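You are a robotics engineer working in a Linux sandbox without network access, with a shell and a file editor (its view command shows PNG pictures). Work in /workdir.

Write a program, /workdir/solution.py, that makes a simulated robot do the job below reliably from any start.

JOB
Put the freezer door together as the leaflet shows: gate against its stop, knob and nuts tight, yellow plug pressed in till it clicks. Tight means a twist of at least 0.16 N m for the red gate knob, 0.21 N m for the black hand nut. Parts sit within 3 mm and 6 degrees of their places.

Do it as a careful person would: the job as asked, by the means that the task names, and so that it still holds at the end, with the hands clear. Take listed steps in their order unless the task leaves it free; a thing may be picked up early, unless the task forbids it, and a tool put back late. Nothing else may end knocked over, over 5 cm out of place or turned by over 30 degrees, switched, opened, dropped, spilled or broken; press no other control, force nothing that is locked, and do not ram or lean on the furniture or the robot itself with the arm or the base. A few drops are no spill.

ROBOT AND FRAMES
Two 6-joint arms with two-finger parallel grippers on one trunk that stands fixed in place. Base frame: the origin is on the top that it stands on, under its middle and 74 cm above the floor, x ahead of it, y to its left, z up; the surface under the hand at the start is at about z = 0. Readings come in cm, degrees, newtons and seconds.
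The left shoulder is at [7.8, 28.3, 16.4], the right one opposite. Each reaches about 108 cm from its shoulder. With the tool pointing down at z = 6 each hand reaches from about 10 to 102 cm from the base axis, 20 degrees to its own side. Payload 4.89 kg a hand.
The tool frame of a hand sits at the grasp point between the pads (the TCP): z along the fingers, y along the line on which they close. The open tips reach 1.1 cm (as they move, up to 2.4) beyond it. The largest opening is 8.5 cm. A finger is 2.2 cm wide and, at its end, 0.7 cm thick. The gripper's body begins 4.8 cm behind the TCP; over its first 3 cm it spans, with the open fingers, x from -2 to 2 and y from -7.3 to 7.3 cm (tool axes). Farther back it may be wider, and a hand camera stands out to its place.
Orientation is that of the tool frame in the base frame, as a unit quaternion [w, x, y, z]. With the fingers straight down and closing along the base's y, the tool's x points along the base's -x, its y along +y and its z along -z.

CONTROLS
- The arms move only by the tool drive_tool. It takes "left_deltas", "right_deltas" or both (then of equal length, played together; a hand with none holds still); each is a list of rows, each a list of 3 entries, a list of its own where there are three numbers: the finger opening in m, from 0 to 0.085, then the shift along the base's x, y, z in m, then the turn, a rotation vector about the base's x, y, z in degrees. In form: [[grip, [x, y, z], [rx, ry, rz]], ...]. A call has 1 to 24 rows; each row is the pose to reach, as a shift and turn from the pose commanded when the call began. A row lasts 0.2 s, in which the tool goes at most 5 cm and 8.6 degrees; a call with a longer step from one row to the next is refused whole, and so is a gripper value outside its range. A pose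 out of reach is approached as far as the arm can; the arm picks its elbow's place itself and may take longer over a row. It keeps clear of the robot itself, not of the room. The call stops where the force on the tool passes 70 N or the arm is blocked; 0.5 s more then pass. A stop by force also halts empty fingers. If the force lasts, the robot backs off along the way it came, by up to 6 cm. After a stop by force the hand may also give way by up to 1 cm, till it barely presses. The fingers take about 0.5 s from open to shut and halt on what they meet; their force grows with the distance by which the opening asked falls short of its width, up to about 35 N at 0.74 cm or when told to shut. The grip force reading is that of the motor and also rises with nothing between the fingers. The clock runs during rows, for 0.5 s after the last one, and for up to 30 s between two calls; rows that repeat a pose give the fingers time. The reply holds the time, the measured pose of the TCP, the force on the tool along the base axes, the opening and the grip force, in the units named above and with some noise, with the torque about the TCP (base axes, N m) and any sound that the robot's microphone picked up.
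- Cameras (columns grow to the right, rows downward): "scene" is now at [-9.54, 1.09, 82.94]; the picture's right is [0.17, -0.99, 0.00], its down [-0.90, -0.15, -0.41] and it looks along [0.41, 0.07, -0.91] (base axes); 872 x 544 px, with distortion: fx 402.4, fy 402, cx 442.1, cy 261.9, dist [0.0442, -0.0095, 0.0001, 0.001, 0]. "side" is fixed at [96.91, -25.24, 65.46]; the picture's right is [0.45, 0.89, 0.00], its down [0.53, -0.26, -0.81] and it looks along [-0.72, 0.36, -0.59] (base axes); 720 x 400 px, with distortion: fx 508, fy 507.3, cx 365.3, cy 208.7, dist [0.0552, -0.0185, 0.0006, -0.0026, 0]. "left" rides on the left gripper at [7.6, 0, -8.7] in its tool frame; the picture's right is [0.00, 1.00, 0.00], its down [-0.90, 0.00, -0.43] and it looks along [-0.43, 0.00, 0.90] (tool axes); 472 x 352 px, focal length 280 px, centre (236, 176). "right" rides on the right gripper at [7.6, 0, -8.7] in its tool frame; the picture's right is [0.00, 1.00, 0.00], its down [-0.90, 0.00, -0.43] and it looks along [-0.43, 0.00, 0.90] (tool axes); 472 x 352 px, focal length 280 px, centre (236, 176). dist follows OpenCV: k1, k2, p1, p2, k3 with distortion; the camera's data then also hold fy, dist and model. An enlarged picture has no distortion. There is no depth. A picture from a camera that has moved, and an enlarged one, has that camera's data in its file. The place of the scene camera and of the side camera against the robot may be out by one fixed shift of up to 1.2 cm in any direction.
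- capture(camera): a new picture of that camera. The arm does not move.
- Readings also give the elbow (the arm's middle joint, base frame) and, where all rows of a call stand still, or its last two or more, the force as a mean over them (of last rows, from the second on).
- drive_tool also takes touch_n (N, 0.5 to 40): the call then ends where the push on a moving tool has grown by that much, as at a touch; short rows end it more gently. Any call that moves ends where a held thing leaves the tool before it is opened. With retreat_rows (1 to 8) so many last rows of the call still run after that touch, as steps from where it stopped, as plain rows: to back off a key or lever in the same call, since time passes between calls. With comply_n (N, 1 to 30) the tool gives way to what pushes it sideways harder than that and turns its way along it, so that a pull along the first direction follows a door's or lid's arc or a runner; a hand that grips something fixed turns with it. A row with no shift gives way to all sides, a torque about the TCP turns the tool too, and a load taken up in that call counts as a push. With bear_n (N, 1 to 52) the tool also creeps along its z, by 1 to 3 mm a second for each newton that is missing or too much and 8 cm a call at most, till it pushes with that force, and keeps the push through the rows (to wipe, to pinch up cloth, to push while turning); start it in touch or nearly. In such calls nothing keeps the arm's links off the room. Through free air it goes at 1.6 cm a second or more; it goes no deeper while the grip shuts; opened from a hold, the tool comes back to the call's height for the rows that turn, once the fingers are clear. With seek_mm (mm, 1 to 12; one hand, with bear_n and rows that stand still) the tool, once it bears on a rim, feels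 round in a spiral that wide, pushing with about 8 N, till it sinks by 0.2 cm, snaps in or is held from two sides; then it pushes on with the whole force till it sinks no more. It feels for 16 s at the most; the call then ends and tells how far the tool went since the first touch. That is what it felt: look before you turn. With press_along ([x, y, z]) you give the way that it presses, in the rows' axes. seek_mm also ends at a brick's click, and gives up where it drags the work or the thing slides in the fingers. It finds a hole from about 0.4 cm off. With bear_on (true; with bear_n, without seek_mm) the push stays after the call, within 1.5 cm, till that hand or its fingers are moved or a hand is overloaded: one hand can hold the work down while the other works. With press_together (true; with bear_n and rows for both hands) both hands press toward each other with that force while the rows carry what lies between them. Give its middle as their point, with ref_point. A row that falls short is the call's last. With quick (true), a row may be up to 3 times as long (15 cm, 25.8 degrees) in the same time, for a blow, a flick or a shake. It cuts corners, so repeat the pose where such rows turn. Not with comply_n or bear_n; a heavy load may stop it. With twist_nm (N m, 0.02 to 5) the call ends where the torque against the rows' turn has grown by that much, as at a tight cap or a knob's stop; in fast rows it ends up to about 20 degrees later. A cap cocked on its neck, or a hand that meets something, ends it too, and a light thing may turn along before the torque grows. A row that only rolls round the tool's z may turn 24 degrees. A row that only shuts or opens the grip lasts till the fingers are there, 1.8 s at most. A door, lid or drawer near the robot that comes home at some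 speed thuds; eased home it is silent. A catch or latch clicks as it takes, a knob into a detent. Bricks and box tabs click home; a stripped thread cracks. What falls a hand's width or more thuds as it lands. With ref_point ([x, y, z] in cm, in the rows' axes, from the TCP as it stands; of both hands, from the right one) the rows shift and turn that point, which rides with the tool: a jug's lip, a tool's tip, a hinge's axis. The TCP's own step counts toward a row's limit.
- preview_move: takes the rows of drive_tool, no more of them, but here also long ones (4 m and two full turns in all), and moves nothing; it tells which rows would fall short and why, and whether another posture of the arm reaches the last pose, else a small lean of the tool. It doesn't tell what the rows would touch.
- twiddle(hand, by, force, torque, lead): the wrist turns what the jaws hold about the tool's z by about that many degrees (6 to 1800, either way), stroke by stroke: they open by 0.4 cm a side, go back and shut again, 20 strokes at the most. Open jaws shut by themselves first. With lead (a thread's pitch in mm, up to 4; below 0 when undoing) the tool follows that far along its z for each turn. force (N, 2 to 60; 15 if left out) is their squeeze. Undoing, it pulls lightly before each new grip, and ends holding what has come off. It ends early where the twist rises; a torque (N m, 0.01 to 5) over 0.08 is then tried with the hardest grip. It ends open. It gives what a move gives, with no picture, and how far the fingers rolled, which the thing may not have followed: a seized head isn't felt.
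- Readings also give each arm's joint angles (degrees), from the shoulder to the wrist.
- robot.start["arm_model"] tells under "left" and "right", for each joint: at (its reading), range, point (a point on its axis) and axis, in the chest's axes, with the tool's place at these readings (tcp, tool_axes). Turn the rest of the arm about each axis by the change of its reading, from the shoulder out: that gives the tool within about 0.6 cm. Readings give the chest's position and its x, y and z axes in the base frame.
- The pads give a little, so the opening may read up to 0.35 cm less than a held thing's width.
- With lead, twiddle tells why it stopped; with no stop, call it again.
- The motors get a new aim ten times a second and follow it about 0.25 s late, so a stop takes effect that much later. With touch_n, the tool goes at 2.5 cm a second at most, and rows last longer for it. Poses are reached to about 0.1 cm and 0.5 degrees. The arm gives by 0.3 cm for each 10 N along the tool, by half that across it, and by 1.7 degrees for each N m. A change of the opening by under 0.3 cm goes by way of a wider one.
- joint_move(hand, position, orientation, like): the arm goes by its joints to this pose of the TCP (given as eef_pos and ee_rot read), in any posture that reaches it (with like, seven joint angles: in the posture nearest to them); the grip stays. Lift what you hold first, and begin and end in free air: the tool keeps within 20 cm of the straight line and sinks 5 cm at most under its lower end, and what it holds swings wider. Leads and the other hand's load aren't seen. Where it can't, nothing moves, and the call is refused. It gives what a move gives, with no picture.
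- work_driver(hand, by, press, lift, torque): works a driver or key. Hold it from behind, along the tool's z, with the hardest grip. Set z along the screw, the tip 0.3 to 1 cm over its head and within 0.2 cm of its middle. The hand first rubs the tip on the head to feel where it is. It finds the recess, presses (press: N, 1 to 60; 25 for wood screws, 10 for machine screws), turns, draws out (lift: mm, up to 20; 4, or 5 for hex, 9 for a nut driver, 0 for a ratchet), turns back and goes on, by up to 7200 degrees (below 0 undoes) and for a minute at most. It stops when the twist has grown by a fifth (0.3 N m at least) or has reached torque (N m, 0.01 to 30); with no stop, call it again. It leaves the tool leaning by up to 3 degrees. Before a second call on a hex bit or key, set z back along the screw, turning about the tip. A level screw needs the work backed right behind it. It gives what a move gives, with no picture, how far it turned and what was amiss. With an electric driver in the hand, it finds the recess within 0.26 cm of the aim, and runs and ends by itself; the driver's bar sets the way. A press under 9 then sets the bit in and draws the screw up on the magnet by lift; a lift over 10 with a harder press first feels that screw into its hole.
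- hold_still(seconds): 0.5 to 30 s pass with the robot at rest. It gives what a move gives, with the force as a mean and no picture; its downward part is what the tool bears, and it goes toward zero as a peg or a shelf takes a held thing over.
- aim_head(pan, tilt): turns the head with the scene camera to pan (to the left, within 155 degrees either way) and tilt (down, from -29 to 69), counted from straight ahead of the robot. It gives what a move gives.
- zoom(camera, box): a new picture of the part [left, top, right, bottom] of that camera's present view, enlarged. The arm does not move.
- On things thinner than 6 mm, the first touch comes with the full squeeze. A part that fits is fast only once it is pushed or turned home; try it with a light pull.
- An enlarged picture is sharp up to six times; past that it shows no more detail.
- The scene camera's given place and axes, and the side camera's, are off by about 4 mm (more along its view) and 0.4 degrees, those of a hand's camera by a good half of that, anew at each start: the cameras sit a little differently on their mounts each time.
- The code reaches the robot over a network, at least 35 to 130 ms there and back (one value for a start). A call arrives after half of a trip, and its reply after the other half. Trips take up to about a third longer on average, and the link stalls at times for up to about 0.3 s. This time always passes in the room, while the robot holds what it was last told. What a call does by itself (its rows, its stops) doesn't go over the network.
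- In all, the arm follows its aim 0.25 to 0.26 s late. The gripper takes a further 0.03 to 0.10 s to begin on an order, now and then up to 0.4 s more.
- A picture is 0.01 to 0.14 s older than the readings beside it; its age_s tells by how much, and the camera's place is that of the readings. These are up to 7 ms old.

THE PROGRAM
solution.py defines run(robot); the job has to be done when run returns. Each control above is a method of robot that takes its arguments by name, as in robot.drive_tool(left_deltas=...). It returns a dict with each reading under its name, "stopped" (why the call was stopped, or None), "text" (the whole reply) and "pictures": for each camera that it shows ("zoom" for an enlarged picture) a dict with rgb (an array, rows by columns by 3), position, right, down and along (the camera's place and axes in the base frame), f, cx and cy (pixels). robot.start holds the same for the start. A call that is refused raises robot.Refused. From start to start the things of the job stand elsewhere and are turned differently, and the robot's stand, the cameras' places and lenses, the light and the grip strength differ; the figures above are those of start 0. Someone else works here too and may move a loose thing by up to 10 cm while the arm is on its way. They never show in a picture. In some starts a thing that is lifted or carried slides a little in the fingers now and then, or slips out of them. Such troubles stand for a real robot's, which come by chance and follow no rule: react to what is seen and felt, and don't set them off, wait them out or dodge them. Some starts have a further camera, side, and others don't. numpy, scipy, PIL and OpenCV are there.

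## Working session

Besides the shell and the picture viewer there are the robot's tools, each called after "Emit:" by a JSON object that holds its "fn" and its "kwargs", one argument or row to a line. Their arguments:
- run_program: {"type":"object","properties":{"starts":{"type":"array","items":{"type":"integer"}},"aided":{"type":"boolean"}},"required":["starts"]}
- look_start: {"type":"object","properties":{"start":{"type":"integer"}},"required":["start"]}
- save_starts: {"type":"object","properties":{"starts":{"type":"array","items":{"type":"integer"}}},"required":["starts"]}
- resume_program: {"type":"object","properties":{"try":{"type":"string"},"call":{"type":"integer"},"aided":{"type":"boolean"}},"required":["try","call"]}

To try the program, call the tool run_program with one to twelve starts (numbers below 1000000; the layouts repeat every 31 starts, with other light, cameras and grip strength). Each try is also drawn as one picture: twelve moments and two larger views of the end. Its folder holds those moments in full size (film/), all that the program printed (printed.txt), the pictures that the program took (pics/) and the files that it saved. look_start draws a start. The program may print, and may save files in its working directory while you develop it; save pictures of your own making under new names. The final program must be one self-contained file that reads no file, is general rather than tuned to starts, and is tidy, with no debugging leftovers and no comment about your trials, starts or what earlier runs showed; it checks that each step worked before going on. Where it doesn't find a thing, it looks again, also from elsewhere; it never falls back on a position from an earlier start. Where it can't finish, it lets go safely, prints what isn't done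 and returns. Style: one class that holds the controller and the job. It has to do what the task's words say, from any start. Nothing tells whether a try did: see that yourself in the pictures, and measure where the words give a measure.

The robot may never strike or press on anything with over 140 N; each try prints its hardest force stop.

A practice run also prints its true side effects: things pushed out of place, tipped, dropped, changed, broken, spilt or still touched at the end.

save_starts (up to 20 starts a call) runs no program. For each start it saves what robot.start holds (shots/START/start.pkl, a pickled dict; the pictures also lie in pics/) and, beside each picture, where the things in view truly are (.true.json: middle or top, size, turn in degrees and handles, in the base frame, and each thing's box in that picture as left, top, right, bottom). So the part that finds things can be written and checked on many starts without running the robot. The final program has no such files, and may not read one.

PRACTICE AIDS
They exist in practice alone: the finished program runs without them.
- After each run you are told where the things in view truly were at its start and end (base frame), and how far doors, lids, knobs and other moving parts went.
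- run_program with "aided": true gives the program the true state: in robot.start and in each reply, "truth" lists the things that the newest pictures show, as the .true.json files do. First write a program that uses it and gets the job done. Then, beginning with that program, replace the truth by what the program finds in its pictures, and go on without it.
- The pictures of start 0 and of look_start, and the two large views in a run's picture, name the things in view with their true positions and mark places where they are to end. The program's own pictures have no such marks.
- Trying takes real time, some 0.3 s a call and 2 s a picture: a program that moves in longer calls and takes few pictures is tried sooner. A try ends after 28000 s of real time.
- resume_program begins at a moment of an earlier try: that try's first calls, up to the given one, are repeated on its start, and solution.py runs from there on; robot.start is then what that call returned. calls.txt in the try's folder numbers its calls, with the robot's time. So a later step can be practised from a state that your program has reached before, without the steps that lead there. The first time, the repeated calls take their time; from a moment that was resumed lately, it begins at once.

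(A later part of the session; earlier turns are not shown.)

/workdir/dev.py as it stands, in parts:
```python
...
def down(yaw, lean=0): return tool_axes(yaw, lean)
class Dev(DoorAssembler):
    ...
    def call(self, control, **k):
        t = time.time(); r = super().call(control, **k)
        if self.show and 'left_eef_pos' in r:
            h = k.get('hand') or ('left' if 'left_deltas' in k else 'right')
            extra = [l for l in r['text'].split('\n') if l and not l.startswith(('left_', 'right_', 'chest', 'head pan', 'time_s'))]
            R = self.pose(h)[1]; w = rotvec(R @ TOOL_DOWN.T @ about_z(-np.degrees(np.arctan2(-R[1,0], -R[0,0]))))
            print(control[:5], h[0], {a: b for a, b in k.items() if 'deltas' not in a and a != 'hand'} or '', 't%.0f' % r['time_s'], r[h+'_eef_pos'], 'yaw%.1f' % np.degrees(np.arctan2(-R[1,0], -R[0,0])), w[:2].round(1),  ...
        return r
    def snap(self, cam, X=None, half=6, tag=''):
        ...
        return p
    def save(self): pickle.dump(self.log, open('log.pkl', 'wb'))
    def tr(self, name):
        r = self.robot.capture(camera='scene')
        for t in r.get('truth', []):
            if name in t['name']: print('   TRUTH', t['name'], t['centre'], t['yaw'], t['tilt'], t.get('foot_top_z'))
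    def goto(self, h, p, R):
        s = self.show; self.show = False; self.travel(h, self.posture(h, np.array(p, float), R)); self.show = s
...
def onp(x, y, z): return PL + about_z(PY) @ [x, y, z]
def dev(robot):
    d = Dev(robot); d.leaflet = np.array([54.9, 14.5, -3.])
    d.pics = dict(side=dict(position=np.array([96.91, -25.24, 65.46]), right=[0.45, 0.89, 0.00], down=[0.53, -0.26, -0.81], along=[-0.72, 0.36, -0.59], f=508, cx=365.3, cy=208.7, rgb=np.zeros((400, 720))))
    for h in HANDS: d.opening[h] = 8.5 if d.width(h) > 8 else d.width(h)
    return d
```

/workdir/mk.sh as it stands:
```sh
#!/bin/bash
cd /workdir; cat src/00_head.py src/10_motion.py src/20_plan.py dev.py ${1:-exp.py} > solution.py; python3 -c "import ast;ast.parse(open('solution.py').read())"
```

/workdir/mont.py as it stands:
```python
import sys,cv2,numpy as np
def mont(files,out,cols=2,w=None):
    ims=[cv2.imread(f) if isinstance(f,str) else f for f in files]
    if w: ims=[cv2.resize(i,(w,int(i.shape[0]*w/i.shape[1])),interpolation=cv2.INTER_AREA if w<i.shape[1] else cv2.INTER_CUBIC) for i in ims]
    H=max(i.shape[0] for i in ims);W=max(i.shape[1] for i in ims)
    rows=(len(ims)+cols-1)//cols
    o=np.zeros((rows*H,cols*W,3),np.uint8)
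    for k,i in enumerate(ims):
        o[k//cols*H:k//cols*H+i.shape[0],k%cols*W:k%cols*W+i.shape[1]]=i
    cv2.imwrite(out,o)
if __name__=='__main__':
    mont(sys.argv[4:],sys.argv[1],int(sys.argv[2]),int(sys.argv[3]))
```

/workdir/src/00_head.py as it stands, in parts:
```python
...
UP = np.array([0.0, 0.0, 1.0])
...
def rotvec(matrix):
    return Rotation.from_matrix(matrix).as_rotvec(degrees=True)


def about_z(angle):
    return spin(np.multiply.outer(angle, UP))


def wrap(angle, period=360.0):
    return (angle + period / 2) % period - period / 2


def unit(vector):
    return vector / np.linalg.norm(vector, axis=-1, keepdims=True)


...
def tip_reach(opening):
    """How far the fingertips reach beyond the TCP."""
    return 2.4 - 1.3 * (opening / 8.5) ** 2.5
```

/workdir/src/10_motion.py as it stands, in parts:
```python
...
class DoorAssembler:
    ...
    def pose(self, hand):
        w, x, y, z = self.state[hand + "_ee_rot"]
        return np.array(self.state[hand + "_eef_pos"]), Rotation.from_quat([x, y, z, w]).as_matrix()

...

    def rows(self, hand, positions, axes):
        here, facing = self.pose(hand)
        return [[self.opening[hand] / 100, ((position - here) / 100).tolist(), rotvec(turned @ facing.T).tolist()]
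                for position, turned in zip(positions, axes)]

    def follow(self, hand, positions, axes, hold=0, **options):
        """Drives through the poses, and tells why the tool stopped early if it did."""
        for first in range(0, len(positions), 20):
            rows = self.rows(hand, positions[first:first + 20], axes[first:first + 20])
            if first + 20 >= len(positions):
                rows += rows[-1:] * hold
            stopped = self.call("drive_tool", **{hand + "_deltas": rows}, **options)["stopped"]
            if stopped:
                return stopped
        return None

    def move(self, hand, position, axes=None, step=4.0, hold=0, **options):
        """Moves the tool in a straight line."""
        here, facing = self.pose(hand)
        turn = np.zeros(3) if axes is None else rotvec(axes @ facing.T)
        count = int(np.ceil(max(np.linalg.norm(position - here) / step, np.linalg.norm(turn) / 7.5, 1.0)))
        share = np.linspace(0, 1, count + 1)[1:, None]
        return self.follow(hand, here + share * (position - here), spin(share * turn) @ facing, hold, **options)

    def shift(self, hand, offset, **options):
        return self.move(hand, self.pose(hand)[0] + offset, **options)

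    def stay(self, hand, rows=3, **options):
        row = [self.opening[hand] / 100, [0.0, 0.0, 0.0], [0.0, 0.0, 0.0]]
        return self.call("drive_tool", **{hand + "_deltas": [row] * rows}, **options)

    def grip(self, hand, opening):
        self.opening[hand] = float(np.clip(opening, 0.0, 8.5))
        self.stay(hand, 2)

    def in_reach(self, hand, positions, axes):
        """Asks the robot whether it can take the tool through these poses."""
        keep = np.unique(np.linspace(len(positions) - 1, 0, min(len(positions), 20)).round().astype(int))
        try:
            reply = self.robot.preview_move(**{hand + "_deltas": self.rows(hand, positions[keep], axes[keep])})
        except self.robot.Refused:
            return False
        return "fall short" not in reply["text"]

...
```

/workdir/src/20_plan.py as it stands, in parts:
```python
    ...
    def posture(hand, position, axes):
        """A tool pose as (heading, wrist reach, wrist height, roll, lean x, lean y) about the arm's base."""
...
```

Emit:
{"fn": "run_program", "kwargs": {
  "starts": [0],
  "aided": true
}}

```text
start 0: the program ran to its end; ended at 26 s after 23 calls; force stops 0; side effects: door seal is still touched; picture: runs/007_start0/film.png
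truly, at the start (base frame, cm): round steel door plate middle [32.1, 15.8, 4.0], turned -87.0 degrees; red port seal middle [7.3, 22.4, 0.8], turned -99.0 degrees; white slide gate middle [23.0, 38.2, 1.8], turned 171.0 degrees; pressure bar middle [12.8, -28.2, 0.6], turned -139.0 degrees; gate spring middle [15.5, -2.8, 1.0], turned -152.0 degrees; gate spring middle [15.4, 4.8, 1.0], turned 130.0 degrees; steel chute middle [38.2, 42.6, 2.5], turned 39.0 degrees; steel filler neck middle [40.5, -4.5, 2.4], turned 56.0 degrees; black hand nut middle [29.4, -8.4, 0.9], turned -106.0 degrees; black hand nut middle [34.8, -21.7, 0.9], turned 70.0 degrees; red gate knob middle [35.5, 34.7, 1.5], turned -7.0 degrees; yellow filler plug middle [44.4, -17.2, 1.4], turned -42.0 degrees; door leaflet middle [64.5, 14.0, 13.3], turned -90.0 degrees; glove carton middle [68.0, 61.0, 6.0], turned -95.0 degrees
truly, at the end (base frame, cm): round steel door plate middle [32.1, 15.8, 4.0], turned -87.0 degrees; red port seal middle [7.3, 22.3, 10.7], turned -97.0 degrees; white slide gate middle [23.0, 38.2, 1.8], turned 171.0 degrees; pressure bar middle [12.8, -28.2, 0.6], turned -139.0 degrees; gate spring middle [15.5, -2.8, 1.0], turned -152.0 degrees; gate spring middle [15.4, 4.8, 1.0], turned 130.0 degrees; steel chute middle [38.2, 42.6, 2.5], turned 39.0 degrees; steel filler neck middle [40.5, -4.5, 2.4], turned 56.0 degrees; black hand nut middle [29.4, -8.4, 0.9], turned -106.0 degrees; black hand nut middle [34.8, -21.7, 0.9], turned 70.0 degrees; red gate knob middle [35.5, 34.7, 1.5], turned -7.0 degrees; yellow filler plug middle [44.4, -17.2, 1.4], turned -42.0 degrees
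30.0, -150.0]
drive r  t11 [5.15, 21.83, 9.12] yaw99.9 [-0.   0.2] F [0.0, 1.4, 0.0] M [0.0, 0.0, 0.0] w 2.55 0.0  right joints allow a turn about the tool's z of: [130.0, -150.0]
drive r  t12 [5.24, 21.94, 9.11] yaw99.9 [-0.   0.2] F [-0.3, 0.1, 0.1] M [0.0, 0.0, 0.02] w 2.55 0.1  right joints allow a turn about the tool's z of: [130.0, -150.0]
drive r  t13 [5.24, 21.94, 8.99] yaw99.9 [-0.   0.2] F [0.1, 0.6, 0.7] M [-0.02, -0.01, -0.01] w 2.55 0.1  right joints allow a turn about the tool's z of: [130.0, -150.0]
drive r  t14 [5.24, 21.94, 9.0] yaw100.0 [-0.   0.2] F [0.0, 0.3, -0.3] M [-0.01, -0.02, -0.04] w 2.55 0.0  right joints allow a turn about the tool's z of: [130.0, -150.0]
drive r  t15 [5.23, 22.05, 9.0] yaw100.0 [-0.   0.2] F [-0.2, -0.1, -0.2] M [0.0, 0.0, 0.03] w 2.55 0.1  right joints allow a turn about the tool's z of: [120.0, -150.0]
drive r  t16 [5.23, 22.05, 9.0] yaw99.9 [-0.   0.2] F [0.6, 0.7, 0.0] M [-0.01, -0.01, 0.0] w 2.55 0.1  right joints allow a turn about the tool's z of: [120.0, -150.0]
drive r  t17 [5.23, 22.05, 9.0] yaw99.9 [-0.   0.2] F [-0.1, -0.3, -0.3] M [0.0, 0.01, 0.0] w 2.55 0.1  right joints allow a turn about the tool's z of: [120.0, -150.0]
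drive r  t18 [5.23, 22.05, 9.0] yaw99.9 [-0.   0.2] F [-0.2, 0.4, -1.1] M [0.06, 0.04, 0.0] w 2.55 0.1  right joints allow a turn about the tool's z of: [130.0, -150.0]
drive r  t19 [5.23, 22.05, 9.0] yaw100.0 [-0.   0.2] F [-0.4, 1.1, 0.3] M [0.01, 0.0, -0.05] w 2.55 0.0  right joints allow a turn about the tool's z of: [130.0, -150.0]
drive r  t20 [5.23, 21.98, 3.37] yaw99.9 [-0.   0.2] F [-0.2, -0.2, 0.0] M [0.0, 0.02, -0.01] w 2.55 0.0  right joints allow a turn about the tool's z of: [120.0, -150.0]
drive r  t22 [5.12, 22.05, 2.93] yaw100.0 [ 0.1 -0.4] F [-0.1, -0.3, -0.7] M [0.0, -0.02, -0.01] w 2.55 0.1  right joints allow a turn about the tool's z of: [120.0, -150.0]
drive r  t23 [5.12, 22.05, 2.93] yaw99.8 [ 0.1 -0.4] F [0.2, 0.1, -0.4] M [0.01, 0.02, -0.03] w 0.87 35.3  right joints allow a turn about the tool's z of: [120.0, -150.0]
drive r  t24 [5.12, 22.05, 2.93] yaw99.8 [ 0.1 -0.4] F [-0.1, 0.2, -0.3] M [0.03, 0.0, 0.01] w 0.87 34.5  right joints allow a turn about the tool's z of: [120.0, -150.0]
drive r  t26 [5.08, 21.94, 12.8] yaw99.8 [ 0.1 -0.4] F [0.0, -0.5, 0.0] M [0.01, 0.0, -0.02] w 0.87 35.5  right joints allow a turn about the tool's z of: [190.0, -150.0]
-87.14 [  56.41   58.77   38.2  -143.55    0.     -0.  ]
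92.86 [56.41 58.77 38.2  36.45  0.   -0.  ]
```

```bash
cd /workdir && cut -c1-130 runs/007_start0/printed.txt | head -12; cat runs/007_start0/calls.txt | cut -c1-250 | head -30; python3 mont.py /tmp/m.png 4 472 runs/007_start0/s0*.png
```

```text
[-59.96  28.14  92.07   0.22  -0.06   0.1 ]
drive r  t10 [5.15, 21.83, 9.11] yaw99.9 [-0.   0.2] F [-0.1, 0.5, 0.2] M [0.01, 0.01, 0.0] w 2.55 0.1  right joints allow a turn 
drive r  t11 [5.15, 21.83, 9.12] yaw99.9 [-0.   0.2] F [0.0, 1.4, 0.0] M [0.0, 0.0, 0.0] w 2.55 0.0  right joints allow a turn abo
drive r  t12 [5.24, 21.94, 9.11] yaw99.9 [-0.   0.2] F [-0.3, 0.1, 0.1] M [0.0, 0.0, 0.02] w 2.55 0.1  right joints allow a turn a
drive r  t13 [5.24, 21.94, 8.99] yaw99.9 [-0.   0.2] F [0.1, 0.6, 0.7] M [-0.02, -0.01, -0.01] w 2.55 0.1  right joints allow a tu
drive r  t14 [5.24, 21.94, 9.0] yaw100.0 [-0.   0.2] F [0.0, 0.3, -0.3] M [-0.01, -0.02, -0.04] w 2.55 0.0  right joints allow a t
drive r  t15 [5.23, 22.05, 9.0] yaw100.0 [-0.   0.2] F [-0.2, -0.1, -0.2] M [0.0, 0.0, 0.03] w 2.55 0.1  right joints allow a turn
drive r  t16 [5.23, 22.05, 9.0] yaw99.9 [-0.   0.2] F [0.6, 0.7, 0.0] M [-0.01, -0.01, 0.0] w 2.55 0.1  right joints allow a turn 
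drive r  t17 [5.23, 22.05, 9.0] yaw99.9 [-0.   0.2] F [-0.1, -0.3, -0.3] M [0.0, 0.01, 0.0] w 2.55 0.1  right joints allow a turn 
drive r  t18 [5.23, 22.05, 9.0] yaw99.9 [-0.   0.2] F [-0.2, 0.4, -1.1] M [0.06, 0.04, 0.0] w 2.55 0.1  right joints allow a turn 
drive r  t19 [5.23, 22.05, 9.0] yaw100.0 [-0.   0.2] F [-0.4, 1.1, 0.3] M [0.01, 0.0, -0.05] w 2.55 0.0  right joints allow a turn
drive r  t20 [5.23, 21.98, 3.37] yaw99.9 [-0.   0.2] F [-0.2, -0.2, 0.0] M [0.0, 0.02, -0.01] w 2.55 0.0  right joints allow a tur
1 0.1 s preview_move
2 4.4 s drive_tool
3 4.5 s preview_move
4 8.4 s drive_tool
5 9.8 s drive_tool
6 11.0 s drive_tool
7 11.1 s zoom
8 12.1 s drive_tool
9 13.1 s drive_tool
10 14.0 s drive_tool
11 15.0 s drive_tool
12 16.0 s drive_tool
13 17.0 s drive_tool
14 17.9 s drive_tool
15 18.9 s drive_tool
16 20.5 s drive_tool
17 21.7 s drive_tool
18 21.8 s zoom
19 23.0 s drive_tool
20 23.1 s zoom
21 24.3 s drive_tool
22 25.9 s drive_tool
23 25.9 s zoom
```

View /tmp/m.png

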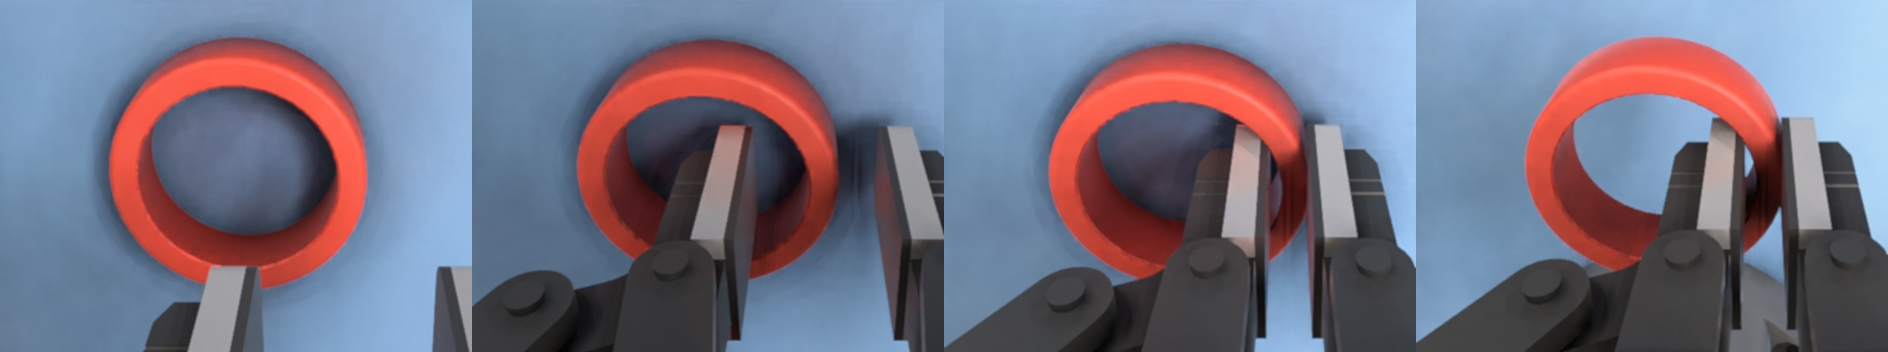

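```bash
cd /workdir && sed -i "s/'head pan', 'time_s'))\]/'head pan', 'time_s')) and 'joints allow' not in l]/" dev.py && cat > exp.py <<'EOF'
def run(robot):
    d = dev(robot); h = 'right'; d.show = False; out = []
    d.opening[h] = 0
    d.goto(h, onp(0, -4.81, 14), down(PY + 180))
    cum = np.zeros(3)
    def go(o, n=1, hold=0):
        nonlocal cum
        o = np.array(o, float); cum = cum + o
        rows = [[0, list(o * (i + 1) / n / 100), [0, 0, 0]] for i in range(n)]
        d.call('drive_tool', right_deltas=rows + rows[-1:] * hold)
        out.append((cum.copy(), d.pose(h), d.state[h + '_joint angles'], d.state['time_s']))
    for i in range(4): go([0, 0, 0])
    for ax in range(3):
        for s in (1, -1):
            for i in range(14): go(np.eye(3)[ax] * .03 * s)
    for i in range(6):
        go([0, 0, 2]); go([0, 0, 0]); go([0, 0, -2]); go([0, 0, 0])
    for i in range(3):
        go([0, 0, 2], 8); go([0, 0, 0]); go([0, 0, -2], 8); go([0, 0, 0])
    for i in range(3):
        go([1, 1, 0]); go([0, 0, 0]); go([-1, -1, 0]); go([0, 0, 0])
    pickle.dump(out, open('o.pkl', 'wb'))
    p0 = out[0][1][0]
    for c, (p, R), j, t in out: print(c, (p - p0 - c).round(2), rotvec(R @ down(PY + 180).T).round(1))
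EOF
./mk.sh
```

```text
(no output)
```

Emit:
{"fn": "resume_program", "kwargs": {
  "try": "007_start0",
  "call": 22,
  "aided": true
}}

```text
start 0: the program ran to its end; ended at 144 s after 138 calls; force stops 0; side effects: door seal is still touched; picture: runs/008_start0/film.png
truly, at the start (base frame, cm): round steel door plate middle [32.1, 15.8, 4.0], turned -87.0 degrees; red port seal middle [7.3, 22.4, 0.8], turned -99.0 degrees; white slide gate middle [23.0, 38.2, 1.8], turned 171.0 degrees; pressure bar middle [12.8, -28.2, 0.6], turned -139.0 degrees; gate spring middle [15.5, -2.8, 1.0], turned -152.0 degrees; gate spring middle [15.4, 4.8, 1.0], turned 130.0 degrees; steel chute middle [38.2, 42.6, 2.5], turned 39.0 degrees; steel filler neck middle [40.5, -4.5, 2.4], turned 56.0 degrees; black hand nut middle [29.4, -8.4, 0.9], turned -106.0 degrees; black hand nut middle [34.8, -21.7, 0.9], turned 70.0 degrees; red gate knob middle [35.5, 34.7, 1.5], turned -7.0 degrees; yellow filler plug middle [44.4, -17.2, 1.4], turned -42.0 degrees; door leaflet middle [64.5, 14.0, 13.3], turned -90.0 degrees; glove carton middle [68.0, 61.0, 6.0], turned -95.0 degrees
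truly, at the end (base frame, cm): round steel door plate middle [32.1, 15.8, 4.0], turned -87.0 degrees; red port seal middle [29.7, 14.6, 12.0], turned -105.0 degrees; white slide gate middle [23.0, 38.2, 1.8], turned 171.0 degrees; pressure bar middle [12.8, -28.2, 0.6], turned -139.0 degrees; gate spring middle [15.5, -2.8, 1.0], turned -152.0 degrees; gate spring middle [15.4, 4.8, 1.0], turned 130.0 degrees; steel chute middle [38.2, 42.6, 2.5], turned 39.0 degrees; steel filler neck middle [40.5, -4.5, 2.4], turned 56.0 degrees; black hand nut middle [29.4, -8.4, 0.9], turned -106.0 degrees; black hand nut middle [34.8, -21.7, 0.9], turned 70.0 degrees; red gate knob middle [35.5, 34.7, 1.5], turned -7.0 degrees; yellow filler plug middle [44.4, -17.2, 1.4], turned -42.0 degrees; door leaflet middle [64.5, 14.0, 13.3], turned -90.0 degrees
 0.   0.09] [-0.09 -0.   -0.08] [-0.2  0.2  0.2]
[0.   0.   0.06] [-0.09  0.01 -0.05] [-0.2  0.3  0.2]
[0.   0.   0.03] [-0.09  0.01 -0.02] [-0.2  0.3  0.2]
[0. 0. 0.] [-0.01  0.03 -0.08] [-0.2  0.3  0.2]
[0. 0. 2.] [-0.03  0.02 -0.17] [-0.2  0.3  0.2]
[0. 0. 2.] [-0.05  0.03 -0.17] [-0.2  0.3  0.2]
[0. 0. 0.] [ 0.03  0.03 -0.14] [-0.3  0.3  0.2]
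[0. 0. 0.] [ 0.04  0.04 -0.09] [-0.2  0.3  0.2]
[0. 0. 2.] [-0.02 -0.   -0.07] [-0.2  0.2  0.2]
[0. 0. 2.] [-0.04 -0.01 -0.07] [-0.2  0.3  0.2]
[0. 0. 0.] [-0.07  0.11  0.  ] [-0.3  0.3  0.2]
[0. 0. 0.] [-0.07  0.1   0.02] [-0.2  0.3  0.2]
[0. 0. 2.] [-0.08  0.09 -0.17] [-0.2  0.3  0.2]
[0. 0. 2.] [-0.08  0.09 -0.13] [-0.2  0.3  0.2]
[0. 0. 0.] [-0.06  0.1  -0.03] [-0.3  0.3  0.2]
[0. 0. 0.] [-0.06  0.1  -0.01] [-0.2  0.3  0.2]
[0. 0. 2.] [-0.05 -0.01 -0.12] [-0.2  0.3  0.2]
[0. 0. 2.] [-0.05 -0.01 -0.13] [-0.2  0.3  0.2]
[0. 0. 0.] [0.01 0.04 0.03] [-0.3  0.3  0.2]
[0. 0. 0.] [0.02 0.03 0.05] [-0.2  0.3  0.2]
[0. 0. 2.] [-0.08  0.01  0.02] [-0.3  0.3  0.2]
[0. 0. 2.] [-0.08  0.02  0.04] [-0.2  0.3  0.2]
[0. 0. 0.] [-0.1   0.01 -0.04] [-0.3  0.3  0.2]
[0. 0. 0.] [-0.09  0.01 -0.01] [-0.2  0.3  0.2]
[0. 0. 2.] [-0.11  0.07  0.01] [-0.2  0.2  0.2]
[0. 0. 2.] [-0.12  0.08 -0.  ] [-0.2  0.3  0.2]
[0. 0. 0.] [-0.11  0.06  0.02] [-0.3  0.3  0.2]
[0. 0. 0.] [-0.11  0.06  0.05] [-0.2  0.3  0.2]
[0. 0. 2.] [-0.13  0.01 -0.12] [-0.2  0.2  0.2]
[0. 0. 2.] [-0.13  0.01 -0.13] [-0.2  0.3  0.2]
[0. 0. 0.] [-0.05  0.03 -0.13] [-0.3  0.3  0.2]
[0. 0. 0.] [-0.04  0.03 -0.13] [-0.2  0.3  0.2]
[0. 0. 2.] [-0.03  0.04 -0.08] [-0.2  0.2  0.2]
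[0. 0. 2.] [-0.03  0.04 -0.09] [-0.2  0.3  0.2]
[0. 0. 0.] [-0.07 -0.05 -0.05] [-0.3  0.3  0.2]
[0. 0. 0.] [-0.07 -0.05 -0.02] [-0.2  0.3  0.2]
[0. 0. 2.] [-0.06  0.05 -0.  ] [-0.2  0.2  0.2]
[0. 0. 2.] [-0.06  0.04 -0.02] [-0.2  0.3  0.2]
[0. 0. 0.] [-0.05 -0.12 -0.06] [-0.3  0.3  0.2]
[0. 0. 0.] [-0.04 -0.11 -0.03] [-0.2  0.3  0.2]
[1. 1. 0.] [ 0.05 -0.05 -0.11] [-0.3  0.3  0.2]
[1. 1. 0.] [ 0.04 -0.08 -0.05] [-0.2  0.3  0.2]
[0. 0. 0.] [ 0.01 -0.01 -0.12] [-0.2  0.2  0.2]
[0. 0. 0.] [ 0.02  0.01 -0.11] [-0.2  0.3  0.2]
[1. 1. 0.] [ 0.01 -0.01 -0.05] [-0.3  0.3  0.2]
[1. 1. 0.] [0.02 0.   0.  ] [-0.2  0.3  0.2]
[0. 0. 0.] [ 0.1   0.03 -0.04] [-0.2  0.2  0.2]
[0. 0. 0.] [ 0.11  0.05 -0.03] [-0.2  0.3  0.2]
[1. 1. 0.] [ 0.14  0.09 -0.03] [-0.3  0.3  0.2]
[1. 1. 0.] [ 0.15  0.1  -0.04] [-0.2  0.3  0.2]
[0. 0. 0.] [ 0.12  0.07 -0.09] [-0.2  0.2  0.2]
[0. 0. 0.] [ 0.13  0.08 -0.09] [-0.2  0.3  0.2]
```

```bash
cd /workdir && head -90 runs/008_start0/printed.txt | cut -c1-70 | awk '{printf "%s%s", $0, (NR%2?"   |   ":"\n")}' | sed 's/\[-0.[0-9] *0.[0-9] *0.[0-9]\]//g'
```

```text
[0. 0. 0.] [0. 0. 0.]    |   [0. 0. 0.] [0. 0. 0.] 
[0. 0. 0.] [0. 0. 0.]    |   [0. 0. 0.] [0. 0. 0.] 
[0.03 0.   0.  ] [-0.03  0.    0.  ]    |   [0.06 0.   0.  ] [-0.06  0.    0.  ] 
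[0.09 0.   0.  ] [-0.09  0.   -0.01]    |   [0.12 0.   0.  ] [-0.12  0.    0.  ] 
[0.15 0.   0.  ] [-0.05  0.01 -0.01]    |   [0.18 0.   0.  ] [ 0.03  0.03 -0.03] 
[0.21 0.   0.  ] [-0.01  0.03 -0.03]    |   [0.24 0.   0.  ] [-0.03  0.03 -0.03] 
[0.27 0.   0.  ] [-0.07  0.03 -0.03]    |   [0.3 0.  0. ] [ 0.   -0.06 -0.01] 
[0.33 0.   0.  ] [-0.03 -0.05 -0.01]    |   [0.36 0.   0.  ] [-0.06 -0.05 -0.01] 
[0.39 0.   0.  ] [-0.02  0.04 -0.11]    |   [0.42 0.   0.  ] [-0.04  0.04 -0.09] 
[0.39 0.   0.  ] [-0.01  0.04 -0.09]    |   [0.36 0.   0.  ] [-0.09  0.04 -0.1 ] 
[0.33 0.   0.  ] [-0.05  0.04 -0.11]    |   [0.3 0.  0. ] [-0.02  0.04 -0.1 ] 
[0.27 0.   0.  ] [-0.11  0.   -0.12]    |   [0.24 0.   0.  ] [-0.07  0.   -0.12] 
[0.21 0.   0.  ] [-0.04  0.   -0.12]    |   [0.18 0.   0.  ] [-0.  0.  0.] 
[0.15 0.   0.  ] [-0.08  0.   -0.04]    |   [0.12 0.   0.  ] [-0.04  0.01 -0.04] 
[0.09 0.   0.  ] [-0.01  0.   -0.04]    |   [0.06 0.   0.  ] [-0.06  0.05 -0.1 ] 
[0.03 0.   0.  ] [-0.02  0.05 -0.07]    |   [0. 0. 0.] [-0.07 -0.06 -0.09] 
[0.   0.03 0.  ] [-0.06  0.06 -0.13]    |   [0.   0.06 0.  ] [-0.06  0.03 -0.12] 
[0.   0.09 0.  ] [-0.06 -0.   -0.12]    |   [0.   0.12 0.  ] [-0.06 -0.03 -0.12] 
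[0.   0.15 0.  ] [-0.07  0.01 -0.07]    |   [0.   0.18 0.  ] [-0.1   0.05 -0.08] 
[0.   0.21 0.  ] [-0.1   0.02 -0.07]    |   [0.   0.24 0.  ] [-0.1  -0.01 -0.07] 
[0.   0.27 0.  ] [-0.1  -0.04 -0.07]    |   [0.  0.3 0. ] [-0.02  0.01 -0.08] 
[0.   0.33 0.  ] [-0.05  0.08 -0.11]    |   [0.   0.36 0.  ] [-0.05  0.05 -0.11] 
[0.   0.39 0.  ] [-0.05  0.02 -0.11]    |   [0.   0.42 0.  ] [-0.05 -0.01 -0.11] 
[0.   0.39 0.  ] [-0.05  0.02 -0.11]    |   [0.   0.36 0.  ] [-0.05  0.05 -0.11] 
[0.   0.33 0.  ] [-0.03 -0.04 -0.09]    |   [0.  0.3 0. ] [-0.03 -0.01 -0.1 ] 
[0.   0.27 0.  ] [-0.04  0.02 -0.1 ]    |   [0.   0.24 0.  ] [-0.03 -0.01  0.  ] 
[0.   0.21 0.  ] [-0.04  0.06 -0.08]    |   [0.   0.18 0.  ] [-0.12 -0.04 -0.05] 
[0.   0.15 0.  ] [-0.12 -0.01 -0.06]    |   [0.   0.12 0.  ] [-0.12  0.02 -0.05] 
[0.   0.09 0.  ] [-0.11 -0.06 -0.09]    |   [0.   0.06 0.  ] [-0.11 -0.03 -0.1 ] 
[0.   0.03 0.  ] [-0.11  0.   -0.09]    |   [0. 0. 0.] [-0.11  0.03 -0.09] 
[0.   0.   0.03] [-0.11  0.03 -0.12]    |   [0.   0.   0.06] [-0.11  0.04 -0.05] 
[0.   0.   0.09] [-0.11  0.03 -0.09]    |   [0.   0.   0.12] [-0.11  0.03 -0.12] 
[0.   0.   0.15] [-0.11  0.03 -0.15]    |   [0.   0.   0.18] [-0.1   0.15 -0.08] 
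[0.   0.   0.21] [-0.09  0.11 -0.11]    |   [0.   0.   0.24] [-0.09  0.11 -0.14] 
[0.   0.   0.27] [-0.1  -0.   -0.05]    |   [0.  0.  0.3] [-0.1  -0.   -0.09] 
[0.   0.   0.33] [-0.1  -0.   -0.12]    |   [0.   0.   0.36] [-0.05 -0.   -0.06] 
[0.   0.   0.39] [-0.05 -0.01 -0.1 ]    |   [0.   0.   0.42] [-0.05 -0.01 -0.13] 
[0.   0.   0.39] [-0.05 -0.01 -0.1 ]    |   [0.   0.   0.36] [-0.05 -0.01 -0.07] 
[0.   0.   0.33] [-0.05 -0.01 -0.04]    |   [0.  0.  0.3] [-0.11  0.02 -0.05] 
[0.   0.   0.27] [-0.11  0.02 -0.02]    |   [0.   0.   0.24] [-0.11  0.02  0.01] 
[0.   0.   0.21] [ 0.03  0.04 -0.08]    |   [0.   0.   0.18] [ 0.02  0.04 -0.04] 
[0.   0.   0.15] [ 0.02  0.02 -0.15]    |   [0.   0.   0.12] [ 0.02  0.02 -0.11] 
[0.   0.   0.09] [-0.09 -0.   -0.08]    |   [0.   0.   0.06] [-0.09  0.01 -0.05] 
[0.   0.   0.03] [-0.09  0.01 -0.02]    |   [0. 0. 0.] [-0.01  0.03 -0.08] 
[0. 0. 2.] [-0.03  0.02 -0.17]    |   [0. 0. 2.] [-0.05  0.03 -0.17] 
```

```bash
cd /workdir && cat > exp.py <<'EOF'
def run(robot):
    d = dev(robot); h = 'right'
    d.opening[h] = 0
    R = down(PY); g = onp(0, -4.81, 0) + R[:, 1] * 2.18; print(g)
    d.goto(h, g + 13 * UP, R)
    d.move(h, g + 7 * UP, R, hold=1); d.snap(h, onp(0, -4.81, 3), 6, 'over')
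    for off in (0, .15, .3):
        q = g + [0, off, 0]
        d.move(h, q + 5.1 * UP, R, hold=1); d.move(h, q + 5.1 * UP, R, hold=1)
        d.move(h, q + 3.5 * UP, R, step=.15, touch_n=6)
        d.stay(h); d.tr('seal')
        if off == .3:
            d.stay(h, 3, bear_n=12, seek_mm=4); d.stay(h); d.tr('seal')
    d.snap(h, onp(0, -4.81, 3), 6, 'in')
    d.save()
EOF
./mk.sh
```

```text
(no output)
```

Emit:
{"fn": "resume_program", "kwargs": {
  "try": "007_start0",
  "call": 22,
  "aided": true
}}

```text
start 0: the program crashed; ended at 27 s after 8 calls; force stops 0; side effects: door seal is still touched; picture: runs/009_start0/film.png
truly, at the start (base frame, cm): round steel door plate middle [32.1, 15.8, 4.0], turned -87.0 degrees; red port seal middle [7.3, 22.4, 0.8], turned -99.0 degrees; white slide gate middle [23.0, 38.2, 1.8], turned 171.0 degrees; pressure bar middle [12.8, -28.2, 0.6], turned -139.0 degrees; gate spring middle [15.5, -2.8, 1.0], turned -152.0 degrees; gate spring middle [15.4, 4.8, 1.0], turned 130.0 degrees; steel chute middle [38.2, 42.6, 2.5], turned 39.0 degrees; steel filler neck middle [40.5, -4.5, 2.4], turned 56.0 degrees; black hand nut middle [29.4, -8.4, 0.9], turned -106.0 degrees; black hand nut middle [34.8, -21.7, 0.9], turned 70.0 degrees; red gate knob middle [35.5, 34.7, 1.5], turned -7.0 degrees; yellow filler plug middle [44.4, -17.2, 1.4], turned -42.0 degrees; door leaflet middle [64.5, 14.0, 13.3], turned -90.0 degrees; glove carton middle [68.0, 61.0, 6.0], turned -95.0 degrees
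truly, at the end (base frame, cm): round steel door plate middle [32.1, 15.8, 4.0], turned -87.0 degrees; red port seal middle [7.2, 22.3, 10.7], turned -98.0 degrees; white slide gate middle [23.0, 38.2, 1.8], turned 171.0 degrees; pressure bar middle [12.8, -28.2, 0.6], turned -139.0 degrees; gate spring middle [15.5, -2.8, 1.0], turned -152.0 degrees; gate spring middle [15.4, 4.8, 1.0], turned 130.0 degrees; steel chute middle [38.2, 42.6, 2.5], turned 39.0 degrees; steel filler neck middle [40.5, -4.5, 2.4], turned 56.0 degrees; black hand nut middle [29.4, -8.4, 0.9], turned -106.0 degrees; black hand nut middle [34.8, -21.7, 0.9], turned 70.0 degrees; red gate knob middle [35.5, 34.7, 1.5], turned -7.0 degrees; yellow filler plug middle [44.4, -17.2, 1.4], turned -42.0 degrees
[29.53 14.48  0.  ]
Traceback (most recent call last):
  File "solution.py", line 359, in run
    d.goto(h, g + 13 * UP, R)
    ~~~~~~^^^^^^^^^^^^^^^^^^^
  File "solution.py", line 345, in goto
    s = self.show; self.show = False; self.travel(h, self.posture(h, np.array(p, float), R)); self.show = s
                                      ~~~~~~~~~~~^^^^^^^^^^^^^^^^^^^^^^^^^^^^^^^^^^^^^^^^^^^
  File "solution.py", line 149, in travel
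    raise Setback(f"the {hand} arm has no clear way")
<run_path>.Setback: the right arm has no clear way
```

```bash
cd /workdir && python3 - <<'EOF'
import re
s=open('dev.py').read()
s=s.replace("    def save(self)","""    def in_reach(self, hand, positions, axes):
        keep = np.unique(np.linspace(len(positions) - 1, 0, min(len(positions), 20)).round().astype(int))
        try: t = self.robot.preview_move(**{hand + "_deltas": self.rows(hand, positions[keep], axes[keep])})['text']
        except self.robot.Refused as e: t = 'fall short REFUSED ' + str(e)
        if 'fall short' in t: print('PREVIEW', len(positions), t[:400])
        return 'fall short' not in t
    def save(self)""")
open('dev.py','w').write(s)
EOF
./mk.sh
```

```text
(no output)
```

Emit:
{"fn": "resume_program", "kwargs": {
  "try": "007_start0",
  "call": 22,
  "aided": true
}}

```text
start 0: the program crashed; ended at 27 s after 8 calls; force stops 0; side effects: door seal is still touched; picture: runs/010_start0/film.png
truly, at the start (base frame, cm): round steel door plate middle [32.1, 15.8, 4.0], turned -87.0 degrees; red port seal middle [7.3, 22.4, 0.8], turned -99.0 degrees; white slide gate middle [23.0, 38.2, 1.8], turned 171.0 degrees; pressure bar middle [12.8, -28.2, 0.6], turned -139.0 degrees; gate spring middle [15.5, -2.8, 1.0], turned -152.0 degrees; gate spring middle [15.4, 4.8, 1.0], turned 130.0 degrees; steel chute middle [38.2, 42.6, 2.5], turned 39.0 degrees; steel filler neck middle [40.5, -4.5, 2.4], turned 56.0 degrees; black hand nut middle [29.4, -8.4, 0.9], turned -106.0 degrees; black hand nut middle [34.8, -21.7, 0.9], turned 70.0 degrees; red gate knob middle [35.5, 34.7, 1.5], turned -7.0 degrees; yellow filler plug middle [44.4, -17.2, 1.4],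 turned -42.0 degrees; door leaflet middle [64.5, 14.0, 13.3], turned -90.0 degrees; glove carton middle [68.0, 61.0, 6.0], turned -95.0 degrees
truly, at the end (base frame, cm): round steel door plate middle [32.1, 15.8, 4.0], turned -87.0 degrees; red port seal middle [7.2, 22.3, 10.7], turned -98.0 degrees; white slide gate middle [23.0, 38.2, 1.8], turned 171.0 degrees; pressure bar middle [12.8, -28.2, 0.6], turned -139.0 degrees; gate spring middle [15.5, -2.8, 1.0], turned -152.0 degrees; gate spring middle [15.4, 4.8, 1.0], turned 130.0 degrees; steel chute middle [38.2, 42.6, 2.5], turned 39.0 degrees; steel filler neck middle [40.5, -4.5, 2.4], turned 56.0 degrees; black hand nut middle [29.4, -8.4, 0.9], turned -106.0 degrees; black hand nut middle [34.8, -21.7, 0.9], turned 70.0 degrees; red gate knob middle [35.5, 34.7, 1.5], turned -7.0 degrees; yellow filler plug middle [44.4, -17.2, 1.4], turned -42.0 degrees
[29.53 14.48  0.  ]
PREVIEW 24 right hand would fall short: row 20 (row 20: joint 6 at its end (1 is at the shoulder); short by 0.2 cm and 42.0 degrees; another posture of the arm reaches the last pose)
PREVIEW 25 right hand would fall short: row 20 (row 20: joint 6 at its end (1 is at the shoulder); short by 0.3 cm and 42.0 degrees; another posture of the arm reaches the last pose)
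PREVIEW 26 right hand would fall short: row 20 (row 20: joint 6 at its end (1 is at the shoulder); short by 0.2 cm and 42.0 degrees; another posture of the arm reaches the last pose)
PREVIEW 27 right hand would fall short: row 18, 19, 20 (row 18: joint 6 at its end (1 is at the shoulder); short by 0.4 cm and 53.0 degrees; another posture of the arm reaches the last pose)
PREVIEW 25 right hand would fall short: row 20 (row 20: joint 6 at its end (1 is at the shoulder); short by 0.2 cm and 42.0 degrees; another posture of the arm reaches the last pose)
PREVIEW 27 right hand would fall short: row 20 (row 20: joint 6 at its end (1 is at the shoulder); short by 0.2 cm and 42.0 degrees; another posture of the arm reaches the last pose)
PREVIEW 26 right hand would fall short: row 19, 20 (row 19: joint 6 at its end (1 is at the shoulder); short by 1.0 cm and 49.0 degrees; another posture of the arm reaches the last pose)
PREVIEW 25 right hand would fall short: row 20 (row 20: joint 6 at its end (1 is at the shoulder); short by 0.3 cm and 42.0 degrees; another posture of the arm reaches the last pose)
Traceback (most recent call last):
  File "solution.py", line 365, in run
    d.goto(h, g + 13 * UP, R)
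    ~~~~~~^^^^^^^^^^^^^^^^^^^
  File "solution.py", line 351, in goto
    s = self.show; self.show = False; self.travel(h, self.posture(h, np.array(p, float), R)); self.show = s
                                      ~~~~~~~~~~~^^^^^^^^^^^^^^^^^^^^^^^^^^^^^^^^^^^^^^^^^^^
  File "solution.py", line 149, in travel
    raise Setback(f"the {hand} arm has no clear way")
<run_path>.Setback: the right arm has no clear way
```

```bash
cd /workdir && head -4 $(ls -d runs/*|tail -1)/printed.txt
```

```text
[29.53 14.48  0.  ]
PREVIEW 24 right hand would fall short: row 20 (row 20: joint 6 at its end (1 is at the shoulder); short by 0.2 cm and 42.0 degrees; another posture of the arm reaches the last pose)
PREVIEW 25 right hand would fall short: row 20 (row 20: joint 6 at its end (1 is at the shoulder); short by 0.3 cm and 42.0 degrees; another posture of the arm reaches the last pose)
PREVIEW 26 right hand would fall short: row 20 (row 20: joint 6 at its end (1 is at the shoulder); short by 0.2 cm and 42.0 degrees; another posture of the arm reaches the last pose)
```

```bash
cd /workdir && python3 - <<'EOF'
s=open('src/10_motion.py').read()
old=s[s.index("    def rows(self"):s.index("    def follow(")]
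new='''    def rows(self, hand, positions, axes):
        here, facing = self.pose(hand)
        rows, last = [], np.zeros(3)
        for position, turned in zip(positions, axes):
            turn = rotvec(turned @ facing.T)
            if np.linalg.norm(turn - last) > 180.0:
                turn = turn - 360.0 * unit(turn)
            rows.append([self.opening[hand] / 100, ((position - here) / 100).tolist(), turn.tolist()])
            last = turn
        return rows

'''
open('src/10_motion.py','w').write(s.replace(old,new))
EOF
./mk.sh
```

```text
(no output)
```

Emit:
{"fn": "resume_program", "kwargs": {
  "try": "007_start0",
  "call": 22,
  "aided": true
}}

```text
start 0: the program ran to its end; ended at 60 s after 24 calls; force stops 0; side effects: door plate is still touched; door seal is still touched; picture: runs/011_start0/film.png
truly, at the start (base frame, cm): round steel door plate middle [32.1, 15.8, 4.0], turned -87.0 degrees; red port seal middle [7.3, 22.4, 0.8], turned -99.0 degrees; white slide gate middle [23.0, 38.2, 1.8], turned 171.0 degrees; pressure bar middle [12.8, -28.2, 0.6], turned -139.0 degrees; gate spring middle [15.5, -2.8, 1.0], turned -152.0 degrees; gate spring middle [15.4, 4.8, 1.0], turned 130.0 degrees; steel chute middle [38.2, 42.6, 2.5], turned 39.0 degrees; steel filler neck middle [40.5, -4.5, 2.4], turned 56.0 degrees; black hand nut middle [29.4, -8.4, 0.9], turned -106.0 degrees; black hand nut middle [34.8, -21.7, 0.9], turned 70.0 degrees; red gate knob middle [35.5, 34.7, 1.5], turned -7.0 degrees; yellow filler plug middle [44.4, -17.2, 1.4], turned -42.0 degrees; door leaflet middle [64.5, 14.0, 13.3], turned -90.0 degrees; glove carton middle [68.0, 61.0, 6.0], turned -95.0 degrees
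truly, at the end (base frame, cm): round steel door plate middle [32.1, 15.8, 4.0], turned -87.0 degrees; red port seal middle [27.4, 14.3, 2.0], turned 78.0 degrees; white slide gate middle [23.0, 38.2, 1.8], turned 171.0 degrees; pressure bar middle [12.8, -28.2, 0.6], turned -139.0 degrees; gate spring middle [15.5, -2.8, 1.0], turned -152.0 degrees; gate spring middle [15.4, 4.8, 1.0], turned 130.0 degrees; steel chute middle [38.2, 42.6, 2.5], turned 39.0 degrees; steel filler neck middle [40.5, -4.5, 2.4], turned 56.0 degrees; black hand nut middle [29.4, -8.4, 0.9], turned -106.0 degrees; black hand nut middle [34.8, -21.7, 0.9], turned 70.0 degrees; red gate knob middle [35.5, 34.7, 1.5], turned -7.0 degrees; yellow filler plug middle [44.4, -17.2, 1.4], turned -42.0 degrees; door leaflet middle [64.5, 14.0, 13.3], turned -90.0 degrees
ow lies on the row's line, as far along as the tool got
drive r  t39 [29.49, 14.46, 4.14] yaw-86.8 [-0.   0.2] F [0.7, 0.3, 0.4] M [0.01, -0.01, -0.01] w 0.89 34.6  
   TRUTH red port seal [27.3, 14.3, 2.0] 75.0 1 [1.2, 2.8]
drive r  t40 [29.46, 14.54, 5.06] yaw-87.2 [-0.   0.2] F [-1.1, 1.4, 0.9] M [0.0, 0.02, 0.01] w 0.89 34.8  
drive r  t41 [29.53, 14.67, 5.15] yaw-87.2 [-0.   0.2] F [-0.3, -0.2, -0.3] M [0.0, 0.0, 0.01] w 0.89 34.1  
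drive r {'touch_n': 6} t43 [29.61, 14.67, 4.61] yaw-87.2 [ 0.1 -0.4] F [0.5, -0.7, 0.6] M [0.01, 0.05, 0.0] w 0.89 35.0 stopped in row 7 (right hand): the force on the tool changed by as much as was asked; the commanded pose now lies on the row's line, as far along as the tool got stopped in row 7 (right hand): the force on the tool changed by as much as was asked; the commanded pose now lies on the row's line, as far along as the tool got
drive r  t44 [29.6, 14.67, 4.6] yaw-87.2 [ 0.1 -0.4] F [-0.7, 0.1, 0.4] M [0.0, -0.02, 0.03] w 0.89 35.1  
   TRUTH red port seal [27.4, 14.6, 2.4] 75.0 0 [1.6, 3.3]
drive r  t45 [29.55, 14.75, 5.08] yaw-86.8 [-0.   0.2] F [0.8, -0.6, 0.3] M [0.02, 0.01, 0.0] w 0.89 34.5  
drive r  t46 [29.55, 14.75, 5.07] yaw-87.2 [-0.   0.2] F [-0.1, -0.1, 0.1] M [0.01, -0.04, 0.0] w 0.89 34.9  
drive r {'touch_n': 6} t48 [29.54, 14.82, 4.62] yaw-87.2 [-0.   0.2] F [0.6, 0.2, 0.4] M [0.0, 0.02, 0.02] w 0.89 34.8 stopped in row 6 (right hand): the force on the tool changed by as much as was asked; the commanded pose now lies on the row's line, as far along as the tool got stopped in row 6 (right hand): the force on the tool changed by as much as was asked; the commanded pose now lies on the row's line, as far along as the tool got
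drive r  t49 [29.54, 14.82, 4.62] yaw-87.2 [-0.   0.2] F [1.1, -1.3, 0.9] M [0.01, 0.01, 0.0] w 0.89 34.7  
   TRUTH red port seal [27.4, 14.7, 2.5] 75.0 0 [1.7, 3.3]
drive r {'bear_n': 12, 'seek_mm': 4} t59 [29.58, 14.51, 4.13] yaw-84.1 [0.6 0.2] F [-1.0, 1.8, 1.1] M [0.01, 0.02, -0.02] w 0.89 34.6 stopped in row 3 (right hand): it sank and bears again, or is held from two sides; the commanded pose is now the measured one the right tool went since the first touch: [0.02, -0.31, -0.47] | stopped in row 3 (right hand): it sank and bears again, or is held from two sides; the commanded pose is now the measured one
drive r  t60 [29.59, 14.51, 4.13] yaw-84.1 [0.6 0.2] F [-1.3, 1.1, 0.2] M [-0.01, 0.01, -0.02] w 0.89 34.9  
   TRUTH red port seal [27.4, 14.3, 2.0] 78.0 1 [1.1, 2.9]
```

```bash
cd /workdir && head -8 runs/011_start0/printed.txt | cut -c1-170; tail -5 runs/011_start0/calls.txt; python3 mont.py /tmp/m.png 2 700 runs/011_start0/s0*.png
python3 - <<'EOF'
s=open('/workdir/dev.py').read()
s=s.replace("""r.get('stopped') or '', ' | '.join(extra)[:600])""","""re.sub(r'; the commanded pose[^|]*| \\((left|right) hand\\)', '', ' | '.join(extra))[:500])""")
open('/workdir/dev.py','w').write(s)
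EOF
```

```text
[29.53 14.48  0.  ]
drive r  t33 [29.58, 14.45, 6.91] yaw-87.2 [-0.1 -0.2] F [0.0, -0.8, -0.7] M [0.0, -0.01, 0.0] w 0.89 34.6  
drive r  t34 [29.6, 14.47, 5.13] yaw-87.2 [-0.1 -0.2] F [-0.4, 0.4, 0.2] M [-0.03, -0.02, -0.03] w 0.89 35.2  
drive r  t35 [29.57, 14.58, 5.12] yaw-87.2 [-0.2  0.3] F [0.8, 0.2, -0.3] M [0.0, -0.01, 0.0] w 0.89 35.0  
drive r {'touch_n': 6} t38 [29.49, 14.46, 4.14] yaw-86.8 [-0.   0.2] F [-0.1, 0.0, 0.5] M [0.01, 0.02, -0.01] w 0.89 34.9 stopped in row 10 (right hand): the force on the
drive r  t39 [29.49, 14.46, 4.14] yaw-86.8 [-0.   0.2] F [0.7, 0.3, 0.4] M [0.01, -0.01, -0.01] w 0.89 34.6  
   TRUTH red port seal [27.3, 14.3, 2.0] 75.0 1 [1.2, 2.8]
drive r  t40 [29.46, 14.54, 5.06] yaw-87.2 [-0.   0.2] F [-1.1, 1.4, 0.9] M [0.0, 0.02, 0.01] w 0.89 34.8  
42 49.4 s capture
43 58.7 s drive_tool
44 59.9 s drive_tool
45 60.0 s capture
46 60.1 s zoom
```

View /tmp/m.png

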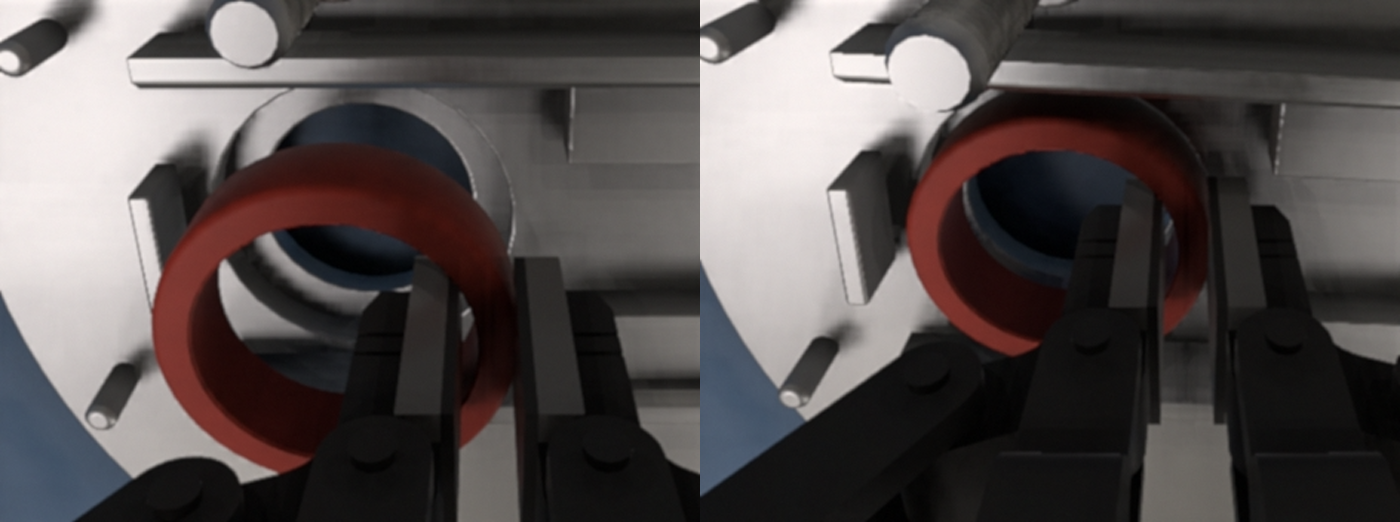

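```bash
cd /workdir && cat >> dev.py <<'EOF'
def pick(d, h, c, yaw, opening, tipz, w, tag, aside=0, squeeze=0):
    d.opening[h] = opening; R = down(yaw); g = np.array([*c, 0.]) + R[:, 1] * aside; z = tipz + tip_reach(w)
    d.goto(h, g + 14 * UP, R)
    d.move(h, g + (z + 5) * UP, R, hold=1); d.snap(h, np.array([*c, 1.5]), 5, tag + '_hover')
    d.move(h, g + z * UP, R, step=2, hold=1)
    d.grip(h, squeeze); z = d.pose(h)[0][2]; d.snap(h, np.array([*c, 1.5]), 5, tag + '_grip')
    d.shift(h, 11 * UP); d.snap(h, np.array([*c, 12.5]), 5, tag + '_up')
    return z
def bestyaw(d, h, p, yaws):
    return min(yaws, key=lambda y: abs(d.posture(h, np.array(p, float), down(y))[3]))
EOF
cat > exp.py <<'EOF'
def run(robot):
    d = dev(robot); h = 'right'
    d.grip(h, 2.4); d.shift(h, 3 * UP); d.tr('seal'); d.grip(h, 0)
    R = down(PY)
    d.move(h, onp(0, -4.81 + 2.34, 5.5), R); d.move(h, onp(0, -4.81 + 2.34, 4), R, step=.2, touch_n=15); d.tr('seal')
    d.shift(h, 10 * UP)
    c = np.array([23.00, 38.17]) + (about_z(170.8) @ [0, 3.2, 0])[:2]
    y = bestyaw(d, h, [*c, 5], [170.8, -9.2]); print(y)
    z = pick(d, h, c, y + 90 if False else bestyaw(d, h, [*c, 5], [170.8 + 90, 170.8 - 90]), 4.6, .85, 3.2, 'gate')
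    yw = np.degrees(np.arctan2(-d.pose(h)[1][1, 0], -d.pose(h)[1][0, 0])); R = down(PY + round(wrap(yw - 170.8) / 90) * 90)
    g = onp(0, -.3 + .3, 0)
    d.goto(h, g + 14 * UP, R); d.move(h, g + (z + 3.6) * UP, R, hold=1); d.snap(h, onp(0, -3, 3), 7, 'gate_over')
    d.move(h, g + (z + 2.2) * UP, R, step=.15, touch_n=5); print('gate bottom', d.pose(h)[0][2] - z); d.tr('gate')
    d.shift(h, about_z(PY) @ [0, -1, 0], step=.1, touch_n=6); d.tr('gate')
    d.snap(h, onp(0, -3, 3), 7, 'gate_in')
    d.grip(h, 4.4); d.shift(h, 9 * UP); d.tr('gate'); d.snap(h, onp(0, -3, 3), 7, 'gate_done')
    d.save()
EOF
./mk.sh
```

```text
(no output)
```

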